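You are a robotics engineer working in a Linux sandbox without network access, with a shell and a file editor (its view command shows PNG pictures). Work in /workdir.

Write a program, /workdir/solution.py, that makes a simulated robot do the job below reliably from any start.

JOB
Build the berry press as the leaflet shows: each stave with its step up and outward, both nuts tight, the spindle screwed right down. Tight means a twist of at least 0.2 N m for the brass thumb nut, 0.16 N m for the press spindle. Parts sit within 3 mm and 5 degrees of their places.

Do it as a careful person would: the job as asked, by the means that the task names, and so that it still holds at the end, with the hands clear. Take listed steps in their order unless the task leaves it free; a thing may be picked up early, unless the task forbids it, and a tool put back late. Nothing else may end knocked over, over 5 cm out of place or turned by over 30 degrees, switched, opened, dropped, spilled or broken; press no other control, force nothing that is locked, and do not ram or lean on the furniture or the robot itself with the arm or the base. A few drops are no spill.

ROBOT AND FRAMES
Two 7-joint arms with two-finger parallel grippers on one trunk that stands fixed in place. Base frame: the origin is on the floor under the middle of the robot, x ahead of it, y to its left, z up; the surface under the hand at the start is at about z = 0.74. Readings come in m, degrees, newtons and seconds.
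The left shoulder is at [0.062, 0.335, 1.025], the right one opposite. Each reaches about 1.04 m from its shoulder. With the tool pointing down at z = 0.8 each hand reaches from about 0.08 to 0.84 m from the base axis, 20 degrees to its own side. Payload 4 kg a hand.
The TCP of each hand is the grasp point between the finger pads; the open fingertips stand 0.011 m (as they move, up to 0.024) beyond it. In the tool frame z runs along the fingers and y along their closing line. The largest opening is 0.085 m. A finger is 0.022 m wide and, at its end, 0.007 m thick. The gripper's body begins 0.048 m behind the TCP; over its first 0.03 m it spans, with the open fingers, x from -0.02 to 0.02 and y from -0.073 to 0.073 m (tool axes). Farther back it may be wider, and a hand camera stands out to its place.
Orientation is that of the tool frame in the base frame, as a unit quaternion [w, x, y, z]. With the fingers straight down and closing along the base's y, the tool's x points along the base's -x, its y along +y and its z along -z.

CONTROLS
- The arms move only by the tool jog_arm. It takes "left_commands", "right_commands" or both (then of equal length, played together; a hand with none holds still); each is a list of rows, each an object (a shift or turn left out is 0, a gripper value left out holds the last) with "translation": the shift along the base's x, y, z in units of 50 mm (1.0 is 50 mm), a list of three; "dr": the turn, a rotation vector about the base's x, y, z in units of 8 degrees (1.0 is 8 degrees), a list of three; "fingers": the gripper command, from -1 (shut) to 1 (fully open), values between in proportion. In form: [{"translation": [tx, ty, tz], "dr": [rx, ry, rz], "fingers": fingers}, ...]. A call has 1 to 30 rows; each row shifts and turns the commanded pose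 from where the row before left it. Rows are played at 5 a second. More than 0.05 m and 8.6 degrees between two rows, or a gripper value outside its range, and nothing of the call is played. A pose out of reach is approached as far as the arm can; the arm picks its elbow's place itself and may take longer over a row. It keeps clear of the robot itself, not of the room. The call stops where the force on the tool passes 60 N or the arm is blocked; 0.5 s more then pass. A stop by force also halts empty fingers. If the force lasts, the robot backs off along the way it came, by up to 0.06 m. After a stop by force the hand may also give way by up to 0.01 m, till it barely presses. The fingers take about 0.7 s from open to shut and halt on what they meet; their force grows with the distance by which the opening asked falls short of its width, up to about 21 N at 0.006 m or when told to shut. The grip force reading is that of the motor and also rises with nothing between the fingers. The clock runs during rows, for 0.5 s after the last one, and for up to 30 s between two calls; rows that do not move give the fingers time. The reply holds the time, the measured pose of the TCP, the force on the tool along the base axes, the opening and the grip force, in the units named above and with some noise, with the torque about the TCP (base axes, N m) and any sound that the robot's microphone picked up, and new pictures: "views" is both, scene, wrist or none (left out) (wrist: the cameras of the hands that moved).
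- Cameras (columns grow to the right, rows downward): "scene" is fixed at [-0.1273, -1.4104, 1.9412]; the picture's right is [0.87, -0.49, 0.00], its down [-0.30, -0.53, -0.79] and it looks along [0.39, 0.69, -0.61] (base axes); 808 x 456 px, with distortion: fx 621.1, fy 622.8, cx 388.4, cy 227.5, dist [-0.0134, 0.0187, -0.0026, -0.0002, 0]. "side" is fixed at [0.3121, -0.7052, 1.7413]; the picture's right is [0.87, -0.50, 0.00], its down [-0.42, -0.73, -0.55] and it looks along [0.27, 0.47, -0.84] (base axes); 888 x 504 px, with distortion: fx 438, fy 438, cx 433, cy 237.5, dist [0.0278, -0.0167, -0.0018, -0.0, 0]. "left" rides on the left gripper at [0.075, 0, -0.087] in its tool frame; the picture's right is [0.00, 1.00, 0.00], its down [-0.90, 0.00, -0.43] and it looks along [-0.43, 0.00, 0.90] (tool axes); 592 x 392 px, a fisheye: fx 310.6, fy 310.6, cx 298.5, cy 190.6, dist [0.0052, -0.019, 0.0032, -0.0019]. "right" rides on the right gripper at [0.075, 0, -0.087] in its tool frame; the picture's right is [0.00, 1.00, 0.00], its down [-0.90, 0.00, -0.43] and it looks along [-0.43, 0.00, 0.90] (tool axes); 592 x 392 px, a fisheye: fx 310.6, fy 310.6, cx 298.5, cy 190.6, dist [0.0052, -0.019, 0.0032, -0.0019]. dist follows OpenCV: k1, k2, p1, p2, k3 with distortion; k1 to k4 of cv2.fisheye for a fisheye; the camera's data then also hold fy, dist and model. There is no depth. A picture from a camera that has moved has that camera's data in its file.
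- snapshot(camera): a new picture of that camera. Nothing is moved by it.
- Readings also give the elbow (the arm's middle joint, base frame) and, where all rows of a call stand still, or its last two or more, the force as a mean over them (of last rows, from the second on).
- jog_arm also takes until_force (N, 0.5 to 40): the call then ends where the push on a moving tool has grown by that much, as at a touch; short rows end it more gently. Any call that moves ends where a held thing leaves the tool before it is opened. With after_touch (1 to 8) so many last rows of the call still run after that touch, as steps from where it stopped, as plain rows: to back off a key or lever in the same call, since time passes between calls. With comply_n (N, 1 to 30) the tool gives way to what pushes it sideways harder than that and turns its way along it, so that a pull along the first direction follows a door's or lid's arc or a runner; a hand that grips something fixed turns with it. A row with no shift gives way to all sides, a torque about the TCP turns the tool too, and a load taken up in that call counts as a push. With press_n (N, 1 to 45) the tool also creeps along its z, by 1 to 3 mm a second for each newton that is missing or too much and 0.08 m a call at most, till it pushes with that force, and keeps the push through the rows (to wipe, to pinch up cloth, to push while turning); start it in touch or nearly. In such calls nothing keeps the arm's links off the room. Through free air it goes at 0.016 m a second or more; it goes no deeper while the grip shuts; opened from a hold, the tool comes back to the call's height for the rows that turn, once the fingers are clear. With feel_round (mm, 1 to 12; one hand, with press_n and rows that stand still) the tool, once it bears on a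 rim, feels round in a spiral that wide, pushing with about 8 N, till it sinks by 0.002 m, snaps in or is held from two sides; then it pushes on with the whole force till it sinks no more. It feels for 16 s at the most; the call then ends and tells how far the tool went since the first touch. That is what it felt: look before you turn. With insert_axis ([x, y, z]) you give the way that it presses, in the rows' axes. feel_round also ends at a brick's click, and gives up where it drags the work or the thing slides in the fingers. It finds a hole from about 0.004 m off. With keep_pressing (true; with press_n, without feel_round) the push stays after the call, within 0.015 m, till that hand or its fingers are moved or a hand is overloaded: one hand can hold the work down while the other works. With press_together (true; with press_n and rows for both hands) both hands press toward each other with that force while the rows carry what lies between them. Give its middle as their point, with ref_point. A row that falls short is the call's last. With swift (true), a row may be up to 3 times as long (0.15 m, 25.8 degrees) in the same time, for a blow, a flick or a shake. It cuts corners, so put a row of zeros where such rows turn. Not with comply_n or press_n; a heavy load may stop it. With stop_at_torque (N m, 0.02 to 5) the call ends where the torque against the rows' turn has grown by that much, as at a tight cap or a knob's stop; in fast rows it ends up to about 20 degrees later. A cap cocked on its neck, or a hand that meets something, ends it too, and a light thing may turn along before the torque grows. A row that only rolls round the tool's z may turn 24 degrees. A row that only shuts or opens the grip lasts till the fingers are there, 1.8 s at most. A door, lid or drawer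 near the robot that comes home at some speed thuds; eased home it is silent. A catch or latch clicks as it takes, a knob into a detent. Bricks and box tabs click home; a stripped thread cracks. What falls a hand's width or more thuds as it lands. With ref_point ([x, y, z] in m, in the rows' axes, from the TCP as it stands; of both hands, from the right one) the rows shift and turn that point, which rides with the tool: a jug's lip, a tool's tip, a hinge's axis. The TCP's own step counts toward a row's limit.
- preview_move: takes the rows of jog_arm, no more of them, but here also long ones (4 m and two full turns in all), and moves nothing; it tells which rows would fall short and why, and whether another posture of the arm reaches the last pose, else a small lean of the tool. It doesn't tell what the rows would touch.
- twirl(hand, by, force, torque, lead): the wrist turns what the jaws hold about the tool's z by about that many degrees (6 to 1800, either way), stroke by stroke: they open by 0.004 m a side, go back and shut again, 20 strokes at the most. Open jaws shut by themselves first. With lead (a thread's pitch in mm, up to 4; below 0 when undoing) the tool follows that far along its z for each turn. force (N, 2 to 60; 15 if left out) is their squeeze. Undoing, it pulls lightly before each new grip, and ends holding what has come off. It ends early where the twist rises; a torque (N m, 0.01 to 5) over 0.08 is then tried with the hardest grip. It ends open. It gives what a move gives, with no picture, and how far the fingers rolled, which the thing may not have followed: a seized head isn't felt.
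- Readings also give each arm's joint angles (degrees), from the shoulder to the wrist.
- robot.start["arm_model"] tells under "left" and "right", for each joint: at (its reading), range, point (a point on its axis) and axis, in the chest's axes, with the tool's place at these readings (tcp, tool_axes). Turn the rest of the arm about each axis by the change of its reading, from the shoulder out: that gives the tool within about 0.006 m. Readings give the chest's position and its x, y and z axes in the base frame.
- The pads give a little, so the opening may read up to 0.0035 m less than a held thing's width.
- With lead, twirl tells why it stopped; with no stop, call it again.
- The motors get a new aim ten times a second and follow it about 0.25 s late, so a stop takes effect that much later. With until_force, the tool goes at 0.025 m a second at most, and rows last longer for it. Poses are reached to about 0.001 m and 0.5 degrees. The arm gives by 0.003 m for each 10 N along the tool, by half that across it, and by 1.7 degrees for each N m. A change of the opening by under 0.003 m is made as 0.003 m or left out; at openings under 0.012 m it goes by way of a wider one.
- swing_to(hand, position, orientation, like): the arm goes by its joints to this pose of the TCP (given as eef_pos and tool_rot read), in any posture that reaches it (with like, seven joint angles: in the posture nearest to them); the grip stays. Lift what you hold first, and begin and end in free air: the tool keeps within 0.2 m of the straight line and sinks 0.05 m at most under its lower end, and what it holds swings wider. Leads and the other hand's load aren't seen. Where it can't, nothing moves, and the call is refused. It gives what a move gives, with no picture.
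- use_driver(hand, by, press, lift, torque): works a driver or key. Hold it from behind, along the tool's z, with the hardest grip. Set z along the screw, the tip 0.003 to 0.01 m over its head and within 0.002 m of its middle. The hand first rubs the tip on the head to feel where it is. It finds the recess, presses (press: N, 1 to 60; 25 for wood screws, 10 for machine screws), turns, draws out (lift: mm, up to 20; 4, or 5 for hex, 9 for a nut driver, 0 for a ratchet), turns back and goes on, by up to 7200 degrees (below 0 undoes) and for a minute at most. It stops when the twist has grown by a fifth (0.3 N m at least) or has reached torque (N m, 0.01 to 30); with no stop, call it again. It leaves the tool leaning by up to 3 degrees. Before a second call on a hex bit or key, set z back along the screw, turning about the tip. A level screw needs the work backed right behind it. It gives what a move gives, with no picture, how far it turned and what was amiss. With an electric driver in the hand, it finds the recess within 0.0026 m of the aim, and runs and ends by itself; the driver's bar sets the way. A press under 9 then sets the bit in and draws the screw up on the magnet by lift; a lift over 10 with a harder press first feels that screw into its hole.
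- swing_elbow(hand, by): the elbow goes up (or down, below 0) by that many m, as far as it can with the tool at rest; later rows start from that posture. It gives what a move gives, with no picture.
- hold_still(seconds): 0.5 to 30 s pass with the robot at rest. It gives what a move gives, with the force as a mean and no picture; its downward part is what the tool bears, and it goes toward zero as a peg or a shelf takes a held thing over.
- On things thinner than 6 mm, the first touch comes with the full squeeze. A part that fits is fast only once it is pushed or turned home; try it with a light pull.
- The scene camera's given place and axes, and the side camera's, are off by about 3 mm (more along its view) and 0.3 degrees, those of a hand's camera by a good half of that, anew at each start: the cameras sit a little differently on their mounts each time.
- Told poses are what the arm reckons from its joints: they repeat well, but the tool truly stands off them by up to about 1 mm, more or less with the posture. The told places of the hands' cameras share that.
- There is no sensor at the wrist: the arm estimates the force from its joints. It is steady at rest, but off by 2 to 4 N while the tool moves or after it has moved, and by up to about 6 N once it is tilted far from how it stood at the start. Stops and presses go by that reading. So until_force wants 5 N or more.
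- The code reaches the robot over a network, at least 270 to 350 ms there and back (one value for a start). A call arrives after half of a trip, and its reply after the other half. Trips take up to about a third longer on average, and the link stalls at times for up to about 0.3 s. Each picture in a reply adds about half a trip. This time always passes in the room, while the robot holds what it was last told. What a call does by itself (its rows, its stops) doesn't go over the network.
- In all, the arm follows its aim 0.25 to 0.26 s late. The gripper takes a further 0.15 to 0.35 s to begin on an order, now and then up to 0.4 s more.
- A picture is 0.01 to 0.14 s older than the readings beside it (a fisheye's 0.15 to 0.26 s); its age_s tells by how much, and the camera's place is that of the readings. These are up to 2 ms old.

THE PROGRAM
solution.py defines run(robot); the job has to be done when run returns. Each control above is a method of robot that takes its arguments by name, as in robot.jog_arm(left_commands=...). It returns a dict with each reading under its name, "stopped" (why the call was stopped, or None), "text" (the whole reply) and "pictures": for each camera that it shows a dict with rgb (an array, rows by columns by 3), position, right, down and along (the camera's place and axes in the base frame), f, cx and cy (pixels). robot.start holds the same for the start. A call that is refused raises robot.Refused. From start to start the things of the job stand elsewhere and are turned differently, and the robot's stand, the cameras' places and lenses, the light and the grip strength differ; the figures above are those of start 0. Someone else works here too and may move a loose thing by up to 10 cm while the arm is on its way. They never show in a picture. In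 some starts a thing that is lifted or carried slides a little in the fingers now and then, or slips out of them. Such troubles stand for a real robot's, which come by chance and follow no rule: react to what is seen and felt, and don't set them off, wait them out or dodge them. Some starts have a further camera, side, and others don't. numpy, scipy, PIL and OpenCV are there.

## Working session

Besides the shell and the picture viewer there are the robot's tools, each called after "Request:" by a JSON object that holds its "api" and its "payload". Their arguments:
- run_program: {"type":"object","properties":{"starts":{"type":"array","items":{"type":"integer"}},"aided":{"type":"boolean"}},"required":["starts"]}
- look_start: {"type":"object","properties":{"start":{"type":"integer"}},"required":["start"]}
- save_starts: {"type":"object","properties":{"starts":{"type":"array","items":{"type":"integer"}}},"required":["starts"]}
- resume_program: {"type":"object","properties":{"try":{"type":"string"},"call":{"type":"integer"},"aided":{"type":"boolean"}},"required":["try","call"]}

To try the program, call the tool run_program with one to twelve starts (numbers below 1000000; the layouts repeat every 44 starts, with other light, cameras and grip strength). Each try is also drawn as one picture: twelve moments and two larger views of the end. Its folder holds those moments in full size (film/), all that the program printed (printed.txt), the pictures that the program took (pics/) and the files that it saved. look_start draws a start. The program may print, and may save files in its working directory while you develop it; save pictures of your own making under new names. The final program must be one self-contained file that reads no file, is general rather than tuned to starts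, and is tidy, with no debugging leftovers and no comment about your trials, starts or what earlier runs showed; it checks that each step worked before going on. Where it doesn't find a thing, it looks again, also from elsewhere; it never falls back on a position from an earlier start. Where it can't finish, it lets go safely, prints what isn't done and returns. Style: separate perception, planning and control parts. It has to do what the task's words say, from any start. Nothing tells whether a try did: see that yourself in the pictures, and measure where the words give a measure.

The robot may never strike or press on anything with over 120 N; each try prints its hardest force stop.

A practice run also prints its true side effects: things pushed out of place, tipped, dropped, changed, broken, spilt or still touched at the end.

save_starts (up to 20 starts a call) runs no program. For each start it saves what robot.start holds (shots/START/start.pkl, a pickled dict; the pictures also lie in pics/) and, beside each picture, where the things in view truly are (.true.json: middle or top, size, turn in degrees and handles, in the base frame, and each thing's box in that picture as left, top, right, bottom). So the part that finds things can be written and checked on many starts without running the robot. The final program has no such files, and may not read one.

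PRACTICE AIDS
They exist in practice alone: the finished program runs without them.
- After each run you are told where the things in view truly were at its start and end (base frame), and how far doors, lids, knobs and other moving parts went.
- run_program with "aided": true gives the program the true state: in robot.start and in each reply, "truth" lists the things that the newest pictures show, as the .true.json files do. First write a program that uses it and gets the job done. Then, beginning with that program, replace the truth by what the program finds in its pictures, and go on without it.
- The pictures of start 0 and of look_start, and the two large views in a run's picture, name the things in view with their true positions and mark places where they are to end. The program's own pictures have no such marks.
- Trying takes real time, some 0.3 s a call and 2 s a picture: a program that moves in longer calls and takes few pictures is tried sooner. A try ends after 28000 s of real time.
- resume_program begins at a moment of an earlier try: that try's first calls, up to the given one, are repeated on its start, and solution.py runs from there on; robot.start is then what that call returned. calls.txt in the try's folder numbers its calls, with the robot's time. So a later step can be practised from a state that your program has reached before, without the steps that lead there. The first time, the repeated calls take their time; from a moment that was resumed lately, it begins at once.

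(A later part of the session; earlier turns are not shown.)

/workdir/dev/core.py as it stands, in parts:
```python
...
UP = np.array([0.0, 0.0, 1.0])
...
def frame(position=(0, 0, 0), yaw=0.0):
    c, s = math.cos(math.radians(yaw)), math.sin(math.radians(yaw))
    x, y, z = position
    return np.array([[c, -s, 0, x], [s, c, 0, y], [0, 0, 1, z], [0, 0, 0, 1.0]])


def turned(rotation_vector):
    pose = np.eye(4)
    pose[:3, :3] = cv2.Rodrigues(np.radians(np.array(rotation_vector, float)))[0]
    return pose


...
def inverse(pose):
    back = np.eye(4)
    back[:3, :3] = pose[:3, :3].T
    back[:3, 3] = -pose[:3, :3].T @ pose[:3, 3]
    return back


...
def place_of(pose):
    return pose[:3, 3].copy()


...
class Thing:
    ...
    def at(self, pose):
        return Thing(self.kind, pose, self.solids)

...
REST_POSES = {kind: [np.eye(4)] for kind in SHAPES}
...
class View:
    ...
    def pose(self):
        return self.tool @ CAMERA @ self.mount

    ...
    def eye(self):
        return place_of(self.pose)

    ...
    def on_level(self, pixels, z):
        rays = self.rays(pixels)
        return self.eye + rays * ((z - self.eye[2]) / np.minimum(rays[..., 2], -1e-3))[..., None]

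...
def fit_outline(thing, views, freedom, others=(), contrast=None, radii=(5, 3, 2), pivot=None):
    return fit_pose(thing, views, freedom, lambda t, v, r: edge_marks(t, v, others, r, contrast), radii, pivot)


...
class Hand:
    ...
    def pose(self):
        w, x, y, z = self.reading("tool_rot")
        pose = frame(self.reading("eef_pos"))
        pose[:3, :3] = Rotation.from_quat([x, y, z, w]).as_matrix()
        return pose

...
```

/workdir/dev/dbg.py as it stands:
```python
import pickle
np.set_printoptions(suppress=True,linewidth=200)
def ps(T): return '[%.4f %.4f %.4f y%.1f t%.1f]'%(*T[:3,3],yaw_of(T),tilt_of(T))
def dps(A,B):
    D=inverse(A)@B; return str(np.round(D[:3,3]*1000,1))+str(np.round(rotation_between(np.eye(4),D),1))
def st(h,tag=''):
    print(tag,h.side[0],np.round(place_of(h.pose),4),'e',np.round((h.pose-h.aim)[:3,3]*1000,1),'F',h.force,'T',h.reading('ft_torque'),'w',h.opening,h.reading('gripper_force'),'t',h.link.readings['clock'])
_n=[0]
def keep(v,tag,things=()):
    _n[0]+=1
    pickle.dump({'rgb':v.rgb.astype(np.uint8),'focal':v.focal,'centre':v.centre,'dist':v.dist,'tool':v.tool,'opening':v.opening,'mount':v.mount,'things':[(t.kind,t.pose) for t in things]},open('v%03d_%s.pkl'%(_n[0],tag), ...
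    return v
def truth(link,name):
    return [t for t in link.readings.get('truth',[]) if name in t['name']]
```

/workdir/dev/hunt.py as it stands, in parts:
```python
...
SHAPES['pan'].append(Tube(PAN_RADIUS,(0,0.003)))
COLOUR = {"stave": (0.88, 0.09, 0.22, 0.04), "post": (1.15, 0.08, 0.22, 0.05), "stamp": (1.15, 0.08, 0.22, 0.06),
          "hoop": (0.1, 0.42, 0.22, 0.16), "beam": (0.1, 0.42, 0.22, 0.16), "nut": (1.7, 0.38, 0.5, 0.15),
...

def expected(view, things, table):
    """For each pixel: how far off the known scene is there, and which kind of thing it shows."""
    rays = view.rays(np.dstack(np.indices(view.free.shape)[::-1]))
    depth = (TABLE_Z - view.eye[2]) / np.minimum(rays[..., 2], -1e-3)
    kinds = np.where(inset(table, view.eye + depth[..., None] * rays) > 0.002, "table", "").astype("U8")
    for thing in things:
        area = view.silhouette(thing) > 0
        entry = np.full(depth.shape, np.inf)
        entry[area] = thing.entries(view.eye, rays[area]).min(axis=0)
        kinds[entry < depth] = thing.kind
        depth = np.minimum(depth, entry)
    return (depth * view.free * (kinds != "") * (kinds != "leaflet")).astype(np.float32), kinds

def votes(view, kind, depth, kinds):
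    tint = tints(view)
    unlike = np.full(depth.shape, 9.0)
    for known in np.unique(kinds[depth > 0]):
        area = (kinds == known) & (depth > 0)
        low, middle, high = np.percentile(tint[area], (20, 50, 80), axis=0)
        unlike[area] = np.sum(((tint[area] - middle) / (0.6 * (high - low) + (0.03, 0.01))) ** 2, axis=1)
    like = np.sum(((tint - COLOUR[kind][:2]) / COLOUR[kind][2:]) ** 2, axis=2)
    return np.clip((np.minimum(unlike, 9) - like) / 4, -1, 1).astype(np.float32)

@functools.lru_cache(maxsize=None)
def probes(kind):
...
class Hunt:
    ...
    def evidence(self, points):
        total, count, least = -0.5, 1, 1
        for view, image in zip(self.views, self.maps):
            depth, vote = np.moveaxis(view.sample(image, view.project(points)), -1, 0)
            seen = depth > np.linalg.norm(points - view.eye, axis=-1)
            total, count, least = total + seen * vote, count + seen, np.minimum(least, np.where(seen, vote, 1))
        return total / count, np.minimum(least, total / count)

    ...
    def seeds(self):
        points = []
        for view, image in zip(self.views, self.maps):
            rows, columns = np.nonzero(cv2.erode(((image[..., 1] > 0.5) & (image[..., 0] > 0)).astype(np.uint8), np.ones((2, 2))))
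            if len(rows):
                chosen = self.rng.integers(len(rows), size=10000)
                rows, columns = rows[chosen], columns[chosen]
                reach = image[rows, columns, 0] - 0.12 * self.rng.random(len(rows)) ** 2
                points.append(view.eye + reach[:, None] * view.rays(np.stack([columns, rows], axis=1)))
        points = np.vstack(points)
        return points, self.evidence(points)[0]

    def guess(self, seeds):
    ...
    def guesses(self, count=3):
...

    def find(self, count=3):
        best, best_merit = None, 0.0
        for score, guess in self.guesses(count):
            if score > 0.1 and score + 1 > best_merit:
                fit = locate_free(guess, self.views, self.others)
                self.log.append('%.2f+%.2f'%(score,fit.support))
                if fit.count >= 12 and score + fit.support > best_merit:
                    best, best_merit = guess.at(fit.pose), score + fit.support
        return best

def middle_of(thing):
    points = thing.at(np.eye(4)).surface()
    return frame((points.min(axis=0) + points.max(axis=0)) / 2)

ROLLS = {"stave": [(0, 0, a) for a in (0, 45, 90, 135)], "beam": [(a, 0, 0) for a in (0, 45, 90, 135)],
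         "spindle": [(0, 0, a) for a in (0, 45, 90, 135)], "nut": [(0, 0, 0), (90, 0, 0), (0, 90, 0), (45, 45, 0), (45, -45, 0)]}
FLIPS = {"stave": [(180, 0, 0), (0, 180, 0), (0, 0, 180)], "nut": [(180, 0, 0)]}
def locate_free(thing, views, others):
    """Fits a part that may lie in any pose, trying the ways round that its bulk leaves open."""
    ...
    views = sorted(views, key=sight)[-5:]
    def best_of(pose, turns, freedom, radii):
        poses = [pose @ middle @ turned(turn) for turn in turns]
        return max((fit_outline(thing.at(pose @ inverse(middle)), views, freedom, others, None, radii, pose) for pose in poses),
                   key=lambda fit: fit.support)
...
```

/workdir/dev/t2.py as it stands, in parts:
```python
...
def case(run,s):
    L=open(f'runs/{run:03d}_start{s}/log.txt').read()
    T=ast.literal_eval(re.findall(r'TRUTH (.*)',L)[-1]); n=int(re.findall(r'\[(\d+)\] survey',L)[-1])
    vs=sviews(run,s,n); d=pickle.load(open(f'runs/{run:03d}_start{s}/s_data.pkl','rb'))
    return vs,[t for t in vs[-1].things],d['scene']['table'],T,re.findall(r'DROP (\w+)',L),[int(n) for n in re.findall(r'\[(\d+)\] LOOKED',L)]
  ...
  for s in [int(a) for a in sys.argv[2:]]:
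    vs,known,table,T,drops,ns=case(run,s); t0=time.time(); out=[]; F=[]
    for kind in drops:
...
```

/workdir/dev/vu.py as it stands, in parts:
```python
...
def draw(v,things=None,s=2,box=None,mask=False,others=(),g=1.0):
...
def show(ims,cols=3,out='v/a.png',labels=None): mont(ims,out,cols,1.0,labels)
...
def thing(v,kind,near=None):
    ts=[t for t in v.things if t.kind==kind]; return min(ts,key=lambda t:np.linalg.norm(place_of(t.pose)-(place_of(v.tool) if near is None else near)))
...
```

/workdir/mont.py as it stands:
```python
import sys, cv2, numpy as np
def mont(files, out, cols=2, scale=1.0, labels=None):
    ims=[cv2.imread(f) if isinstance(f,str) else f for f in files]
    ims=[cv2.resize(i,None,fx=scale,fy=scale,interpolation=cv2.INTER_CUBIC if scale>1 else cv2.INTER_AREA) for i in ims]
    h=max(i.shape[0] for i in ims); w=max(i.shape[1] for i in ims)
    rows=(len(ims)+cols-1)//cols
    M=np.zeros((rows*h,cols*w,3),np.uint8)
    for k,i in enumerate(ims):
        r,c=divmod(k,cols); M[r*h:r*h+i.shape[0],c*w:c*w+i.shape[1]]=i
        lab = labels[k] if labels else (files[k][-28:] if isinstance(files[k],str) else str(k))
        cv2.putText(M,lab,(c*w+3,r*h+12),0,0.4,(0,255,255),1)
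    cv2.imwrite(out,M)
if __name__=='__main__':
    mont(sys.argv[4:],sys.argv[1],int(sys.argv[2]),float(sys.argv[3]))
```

View /workdir/v/a.png

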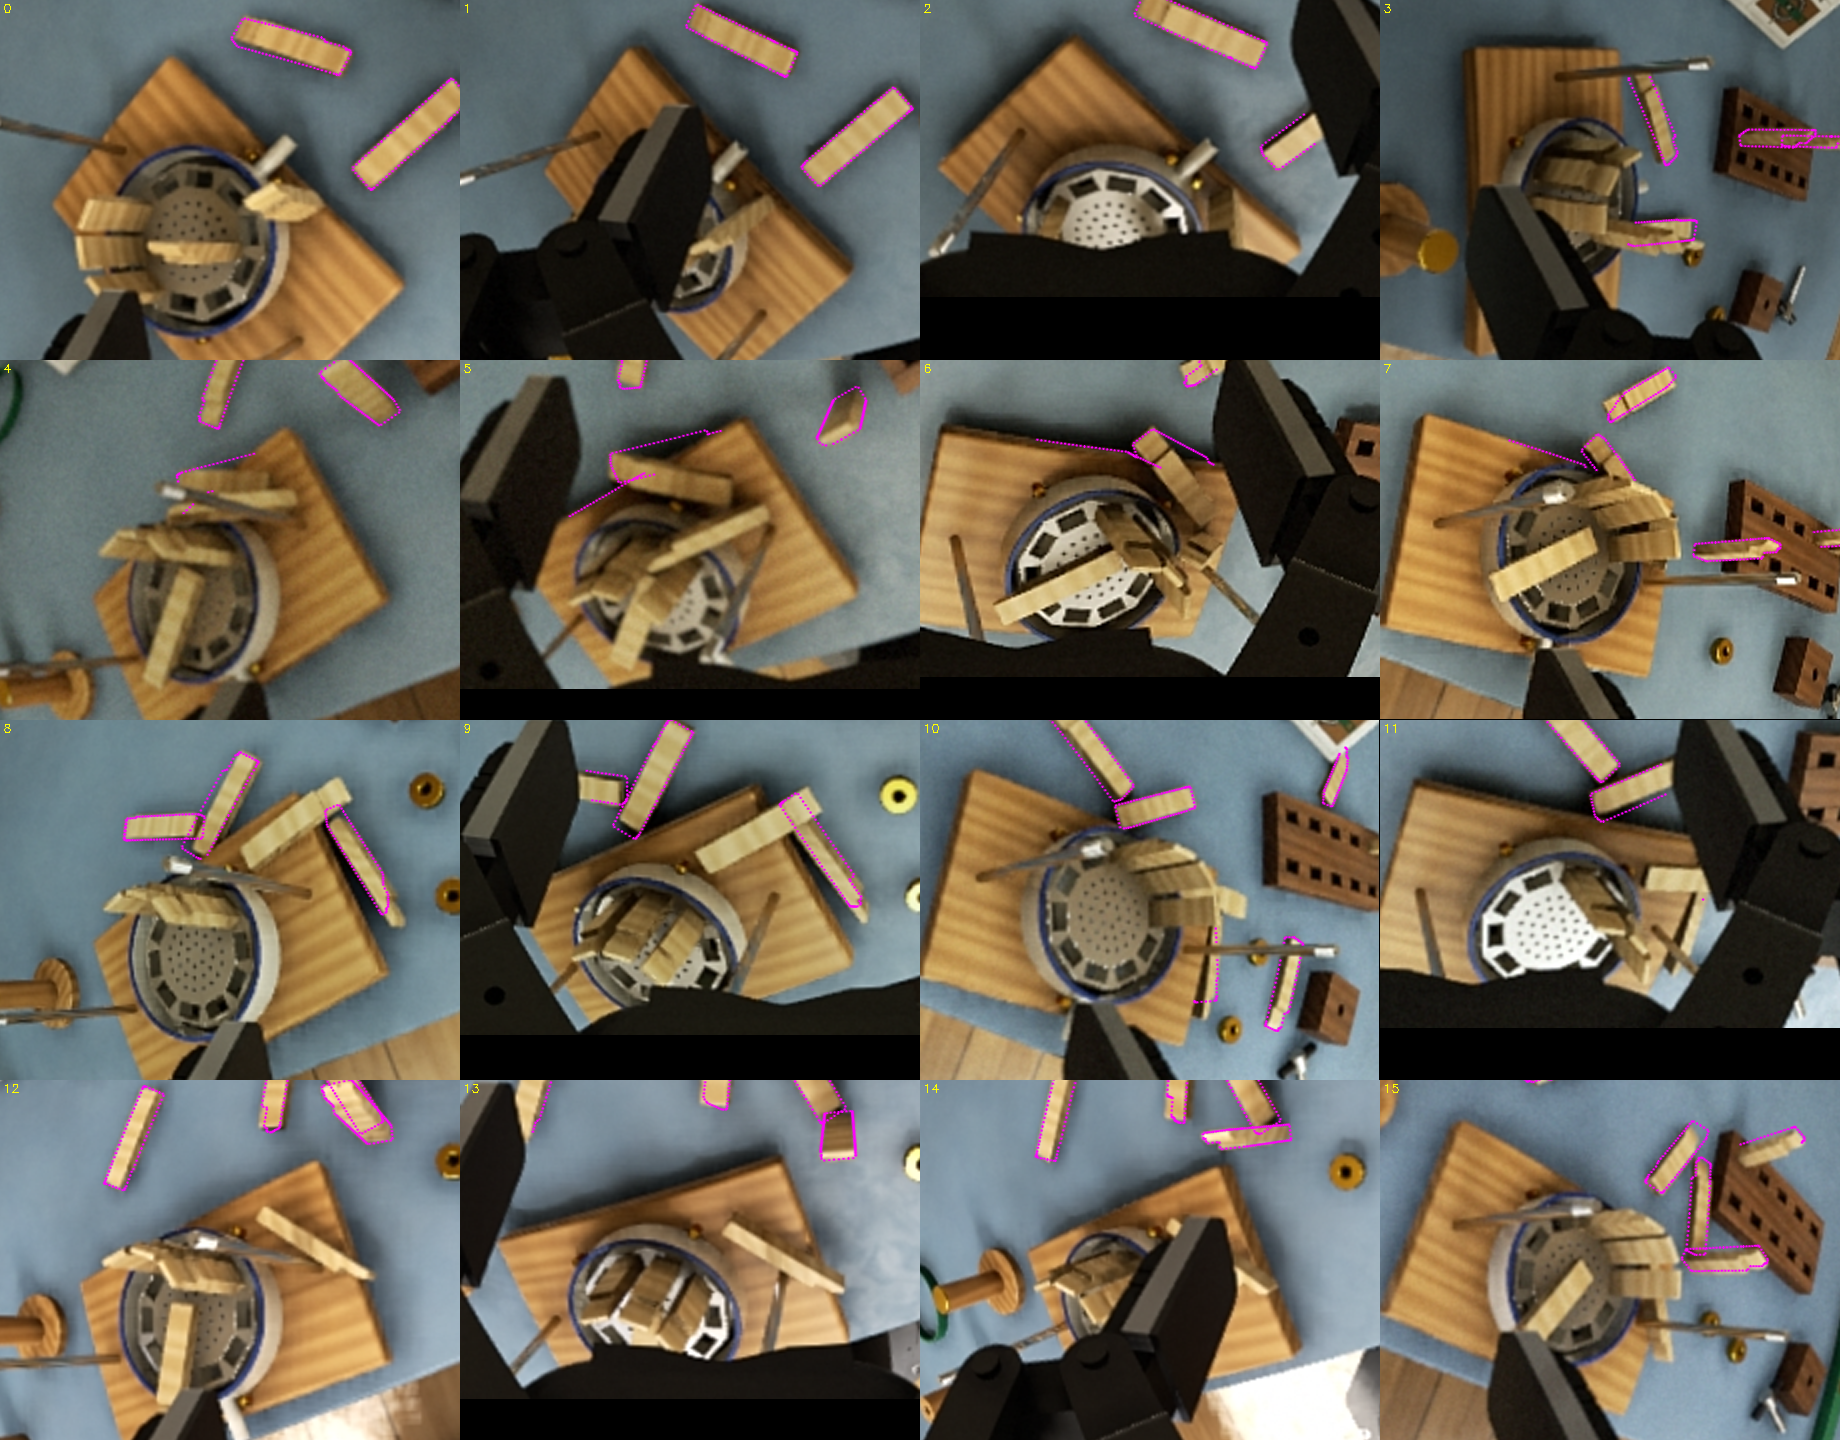

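```bash
cd /workdir/dev; cat > t4.py <<'E'
from t2 import *
ims=[]
for s,k in ((10,2),(12,2),(20,2),(4,2)):
    vs,known,table,T,drops,ns=case(57,s); c=place_of(thing(vs[-1],'base').pose)+(0.02,-0.04,0.04)
    for n in (ns[k]-2,ns[k]-4):
        v=at(57,n,s); d,kk=expected(v,v.things,table); e=votes(v,'stave',d,kk)
        ims.append(draw(v,[],1.5,box=(c,130,90))); w=copy.copy(v); w.rgb=np.where((d>0)[...,None],128+127*e[...,None]*np.ones(3),(0,0,160)).astype(np.float32); ims.append(draw(w,[],1.5,box=(c,130,90)))
show(ims,4)
E
python3 t4.py
```

```text
(no output)
```

View /workdir/v/a.png

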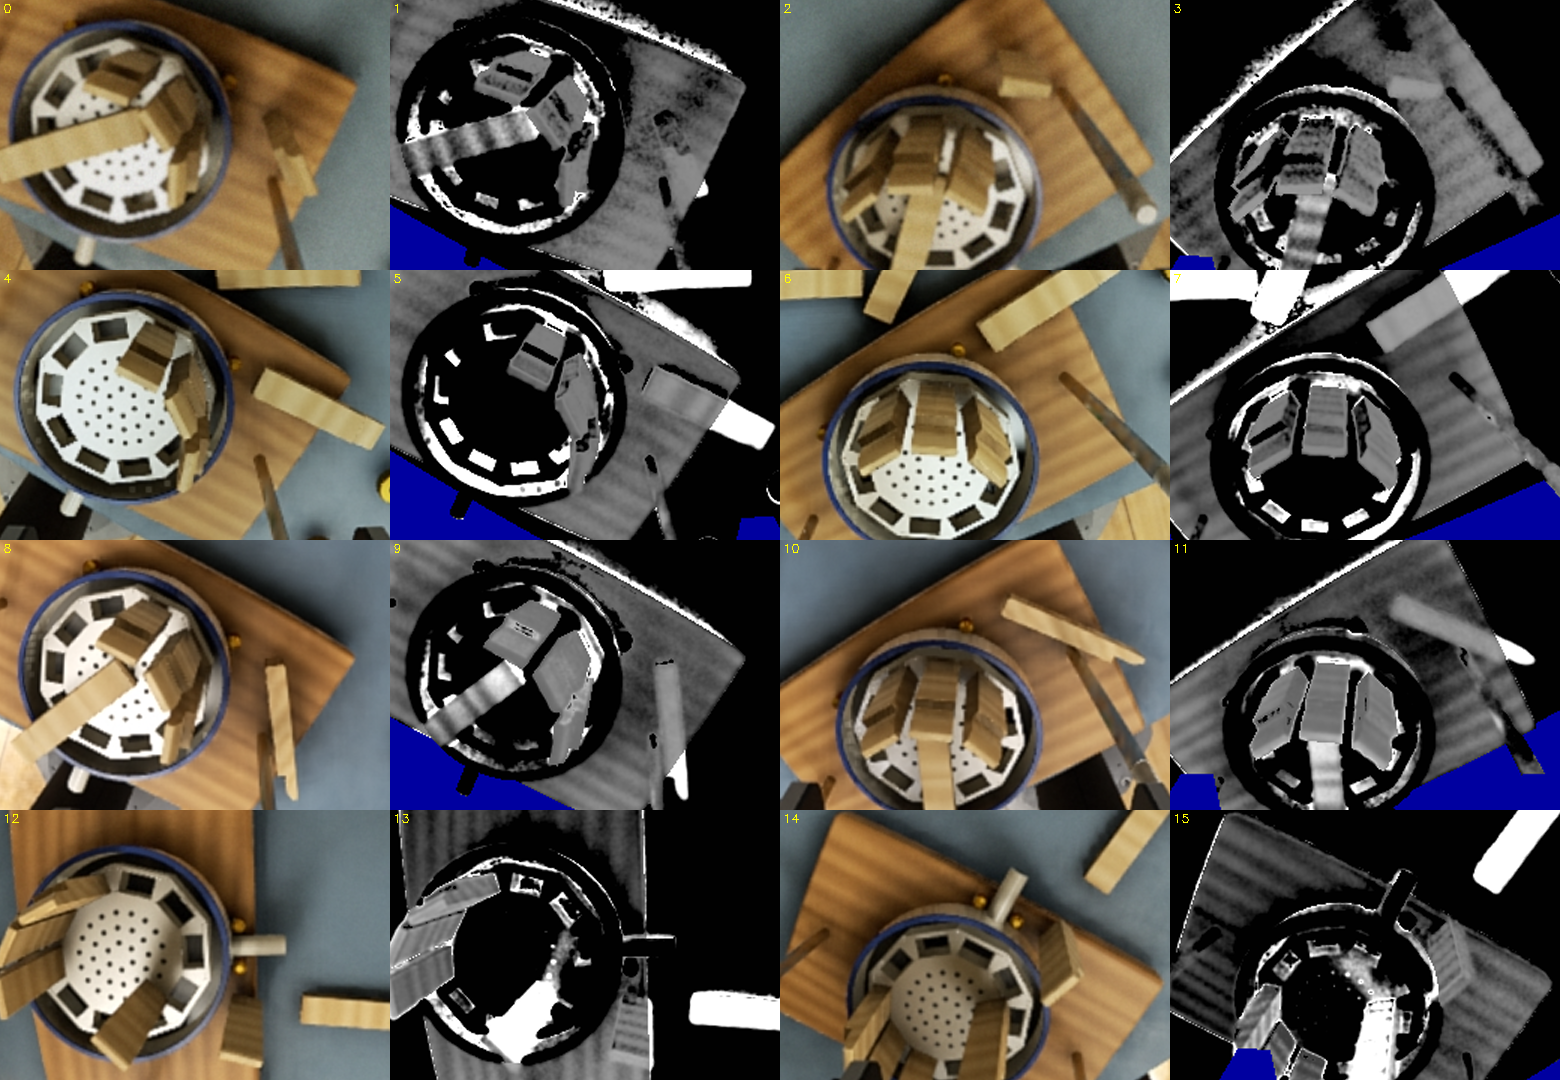

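```bash
cd /workdir; python3 - <<'E'
s=open('dev/hunt.py').read()
a=s.index('COLOUR = {'); b=s.index('def expected')
s=s[:a]+'''WOOD, PAINT = ((1.15, 0.08, -0.3), (0.22, 0.05, 0.5)), ((0.1, 0.42, -0.4), (0.22, 0.16, 0.6))
COLOUR = {"stave": ((0.85, 0.09, 0.1), (0.2, 0.035, 0.4)), "post": WOOD, "stamp": WOOD, "hoop": PAINT, "beam": PAINT,
          "nut": ((1.7, 0.38, -0.3), (0.5, 0.15, 0.6)), "spindle": ((0.38, -0.02, -0.3), (0.1, 0.03, 0.9)),
          "pan": ((0.45, 0.0, -0.1), (0.15, 0.04, 0.7))}

def tints(view):
    log = np.log(cv2.GaussianBlur(view.rgb, (0, 0), 0.9) + 6)
    tint = np.dstack([log[..., 0] - log[..., 2], log[..., 1] - (log[..., 0] + log[..., 2]) / 2, log.mean(axis=2)])
    free = view.free > 0
    return tint - np.median(tint[free & (tint[..., 0] < np.percentile(tint[free][:, 0], 25))], axis=0)

'''+s[b:]
a=s.index('def votes'); b=s.index('@functools')
s=s[:a]+'''def misfit(colours, mean, spread):
    """The negative logarithm of a normal density, but for a constant."""
    return (np.sum((colours - mean) @ np.linalg.inv(spread) * (colours - mean), axis=-1) + np.linalg.slogdet(spread)[1]) / 2

def votes(view, kind, depth, kinds):
    tint, (mean, spread) = tints(view), (COLOUR[kind][0], np.diag(COLOUR[kind][1]) ** 2)
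    unlike = np.full(depth.shape, misfit(np.array(mean), mean, spread) + 4.5)
    for known in np.unique(kinds[depth > 0]):
        area = (kinds == known) & (depth > 0)
        colours = tint[area]
        off = np.abs(colours[:, 0] - np.median(colours[:, 0]))
        for _ in range(3 * (len(colours) > 30)):
            usual = colours[off <= np.percentile(off, 75)]
            off = misfit(colours, usual.mean(axis=0), 2 * np.cov(usual.T) + np.diag((0.025, 0.008, 0.05)) ** 2)
        unlike[area] = np.minimum(unlike[area], off)
    return (np.tanh((unlike - misfit(tint, mean, spread)) / 2) * (kinds != kind)).astype(np.float32)

'''+s[b:]
open('dev/hunt.py','w').write(s)
E
cd dev; python3 t4.py
```

```text
(no output)
```

View /workdir/v/a.png

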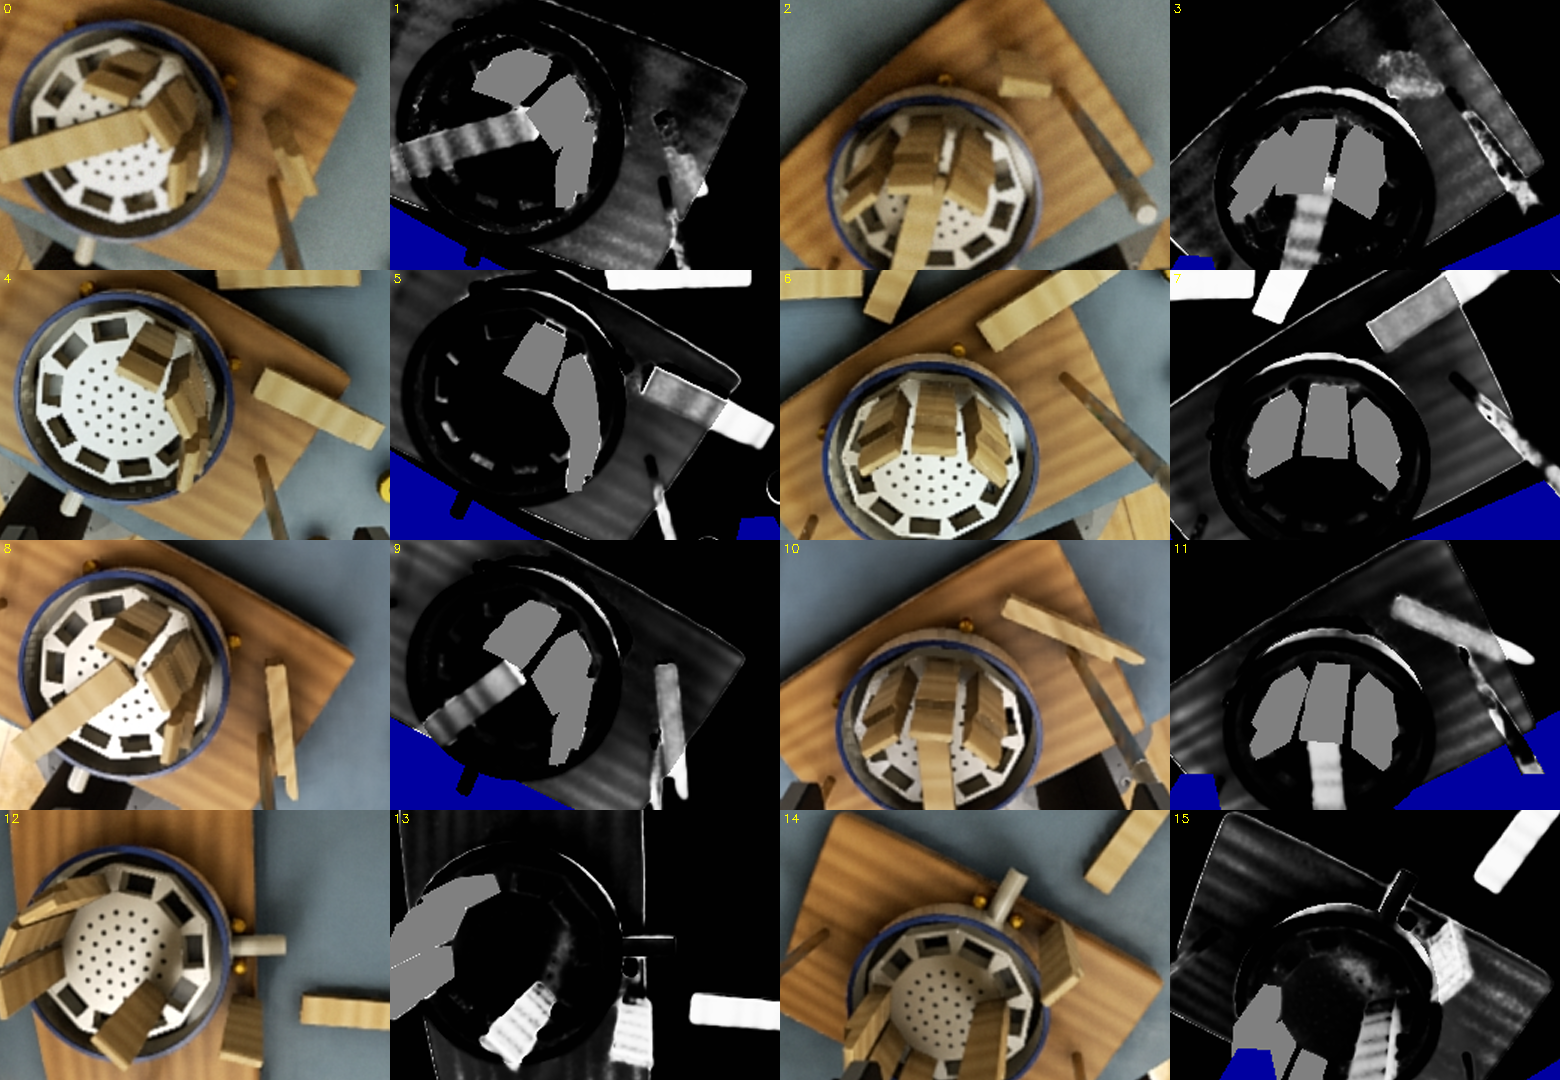

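```bash
cd /workdir; python3 - <<'E'
s=open('dev/hunt.py').read()
s=s.replace('((0.85, 0.09, 0.1), (0.2, 0.035, 0.4))','((0.82, 0.1, 0.3), (0.2, 0.035, 0.45))')
s=s.replace('''        return points, self.evidence(points)[0]
''','''        points = points[np.argsort(-self.evidence(points)[0])[:20000]]
        return points, self.evidence(points[:, None] + 0.003 * np.vstack([np.eye(3), -np.eye(3)]))[0].mean(axis=1)
''')
a=s.index('    def find(self'); b=s.index('def middle_of')
s=s[:a]+'''    def find(self, count=4):
        best, best_merit = None, 0.0
        for score, guess in sorted(self.guesses(count), key=lambda pair: -pair[0]):
            if score > 0 and score + 1 > best_merit:
                fit = locate_free(guess, self.views, self.others)
                score = self.score(Rotation.from_matrix(fit.pose[None, :3, :3]), fit.pose[None, :3, 3])[0]
                self.log.append('%.2f+%.2f'%(score,fit.support))
                if fit.count >= 12 and score + fit.support > best_merit:
                    best, best_merit = guess.at(fit.pose), score + fit.support
        return best

'''+s[b:]
a=s.index('    def best_of')
s=s[:a]+'''    def best_of(poses, freedom, radii):
        return max((fit_outline(thing.at(pose @ inverse(middle)), views, freedom, others, None, radii, pose) for pose in poses),
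                   key=lambda fit: fit.support)
    fit = best_of([thing.pose @ middle @ turned(turn) for turn in ROLLS.get(thing.kind, [(0, 0, 0)])],
                  (0.006, 0.006, 0.008, 8, 8, 15), (10, 6, 4, 3, 2))
    return best_of([fit.pose @ middle @ frame(slide * UP) @ turned(turn) for turn in [(0, 0, 0), *FLIPS.get(thing.kind, [])]
                    for slide in (0, -0.007, 0.007)], (0.003, 0.003, 0.004, 4, 4, 8), (6, 4, 3, 2))
'''
open('dev/hunt.py','w').write(s)
s=open('dev/t2.py').read()
s=s.replace("t0=time.time(); out=[]; F=[]","t0=time.time(); out=[]; F=[]; vs=vs+[at(run,ns[2 if run==57 else -1]-k,s) for k in (0,2,4)]")
open('dev/t2.py','w').write(s)
E
cd dev; (python3 t2.py 57 4 10 12 >/tmp/o1 & python3 t2.py 57 15 20 >/tmp/o2; wait); cat /tmp/o1 /tmp/o2
```

```text
4
   85s
   stave .63+.83 .62+.83 e4 z6 t83/90
   stave .28+.79 .17+.88 .14+.90 .08+.77 e18 z75 t180/0
   stave .17+.88 .16+.90 .21+.28 .08+.77 e1 z97 t0/0
   stave .17+.88 .21+.32 .08+.77 e0 z71 t0/0
   stave .20+.77 .21+.28 e1 z71 t0/0
   stave .19+.29 e3 z6 t96/90
10
   63s
   stave .75+.77 .72+.69 .73+.77 e3 z6 t90/90
   stave .14+.87 -.00+.36 e1 z52 t0/0
   stave -.19+.34 e7 z47 t175/0
   stave -.08+.81 e3 z58 t84/88
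   stave  NONE
   stave  NONE
12
   81s
   stave .62+.81 .51+.77 .57+.76 e4 z6 t80/90
   stave .67+.76 .38+.55 e3 z6 t102/90
   stave .48+.61 .05+.80 .21+.79 .17+.53 e4 z6 t94/90
   stave .21+.84 .21+.84 .14+.50 e1 z34 t78/90
   stave .14+.50 -.16+.43 -.00+.52 e2 z6 t94/90
   stave -.01+.47 e8 z10 t93/90
15
   79s
   stave .70+.95 .70+.95 .66+.76 .56+.93 e2 z6 t86/90
   stave .74+.73 .62+.74 .44+.83 e3 z6 t90/90
   stave .56+.93 e3 z10 t90/90
   stave .43+.83 e1 z34 t90/90
   stave .23+.61 .21+.71 .23+.62 -.03+.34 e1 z47 t1/0
   stave -.03+.32 e3 z21 t61/118
20
   74s
   stave .63+.73 e3 z6 t90/90
   stave .28+.40 -.04+.43 -.20+.72 e4 z6 t85/90
   stave -.01+.44 -.20+.78 e1 z53 t6/7
   stave .01+.88 -.16+.27 e1 z61 t86/83
   stave .13+.48 .24+.40 e6 z6 t87/90
   stave -.01+.30 e4 z47 t4/0
```

```bash
cd /workdir
cd dev; cat > t1.py <<'E'
from vu import *
ims=[]
for s,n,px in ((12,389,None),(4,377,None),(10,329,None),(4,403,None)):
    for k in (0,2,4):
        v=at(58,n-k,s); t=np.log(v.rgb+6); m=((t[...,0]-t[...,2]>1.3)&(t[...,1]-(t[...,0]+t[...,2])/2>0.3)).astype(np.uint8)
        m=cv2.morphologyEx(m,cv2.MORPH_CLOSE,np.ones((5,5))); _,_,st,c=cv2.connectedComponentsWithStats(m)
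        ok=[i for i in range(1,len(c)) if st[i,4]>120]; i=min(ok,key=lambda i:np.linalg.norm(c[i]-(296,130))); x,y=c[i]
        ims.append(draw(v,[],5,box=(x-28,y-26,x+28,y+26),g=0.8))
        if k==2: print(s,n,np.round(v.on_level(c[i],0.75),3),np.round(v.eye,3))
show(ims,6)
E
python3 t1.py
```

```text
12 389 [0.486 0.065 0.75 ] [0.547 0.086 1.053]
4 377 [ 0.479 -0.208  0.75 ] [ 0.552 -0.12   1.055]
10 329 [ 0.501 -0.22   0.75 ] [ 0.532 -0.201  1.049]
4 403 [ 0.367 -0.121  0.75 ] [ 0.423 -0.118  1.054]
```

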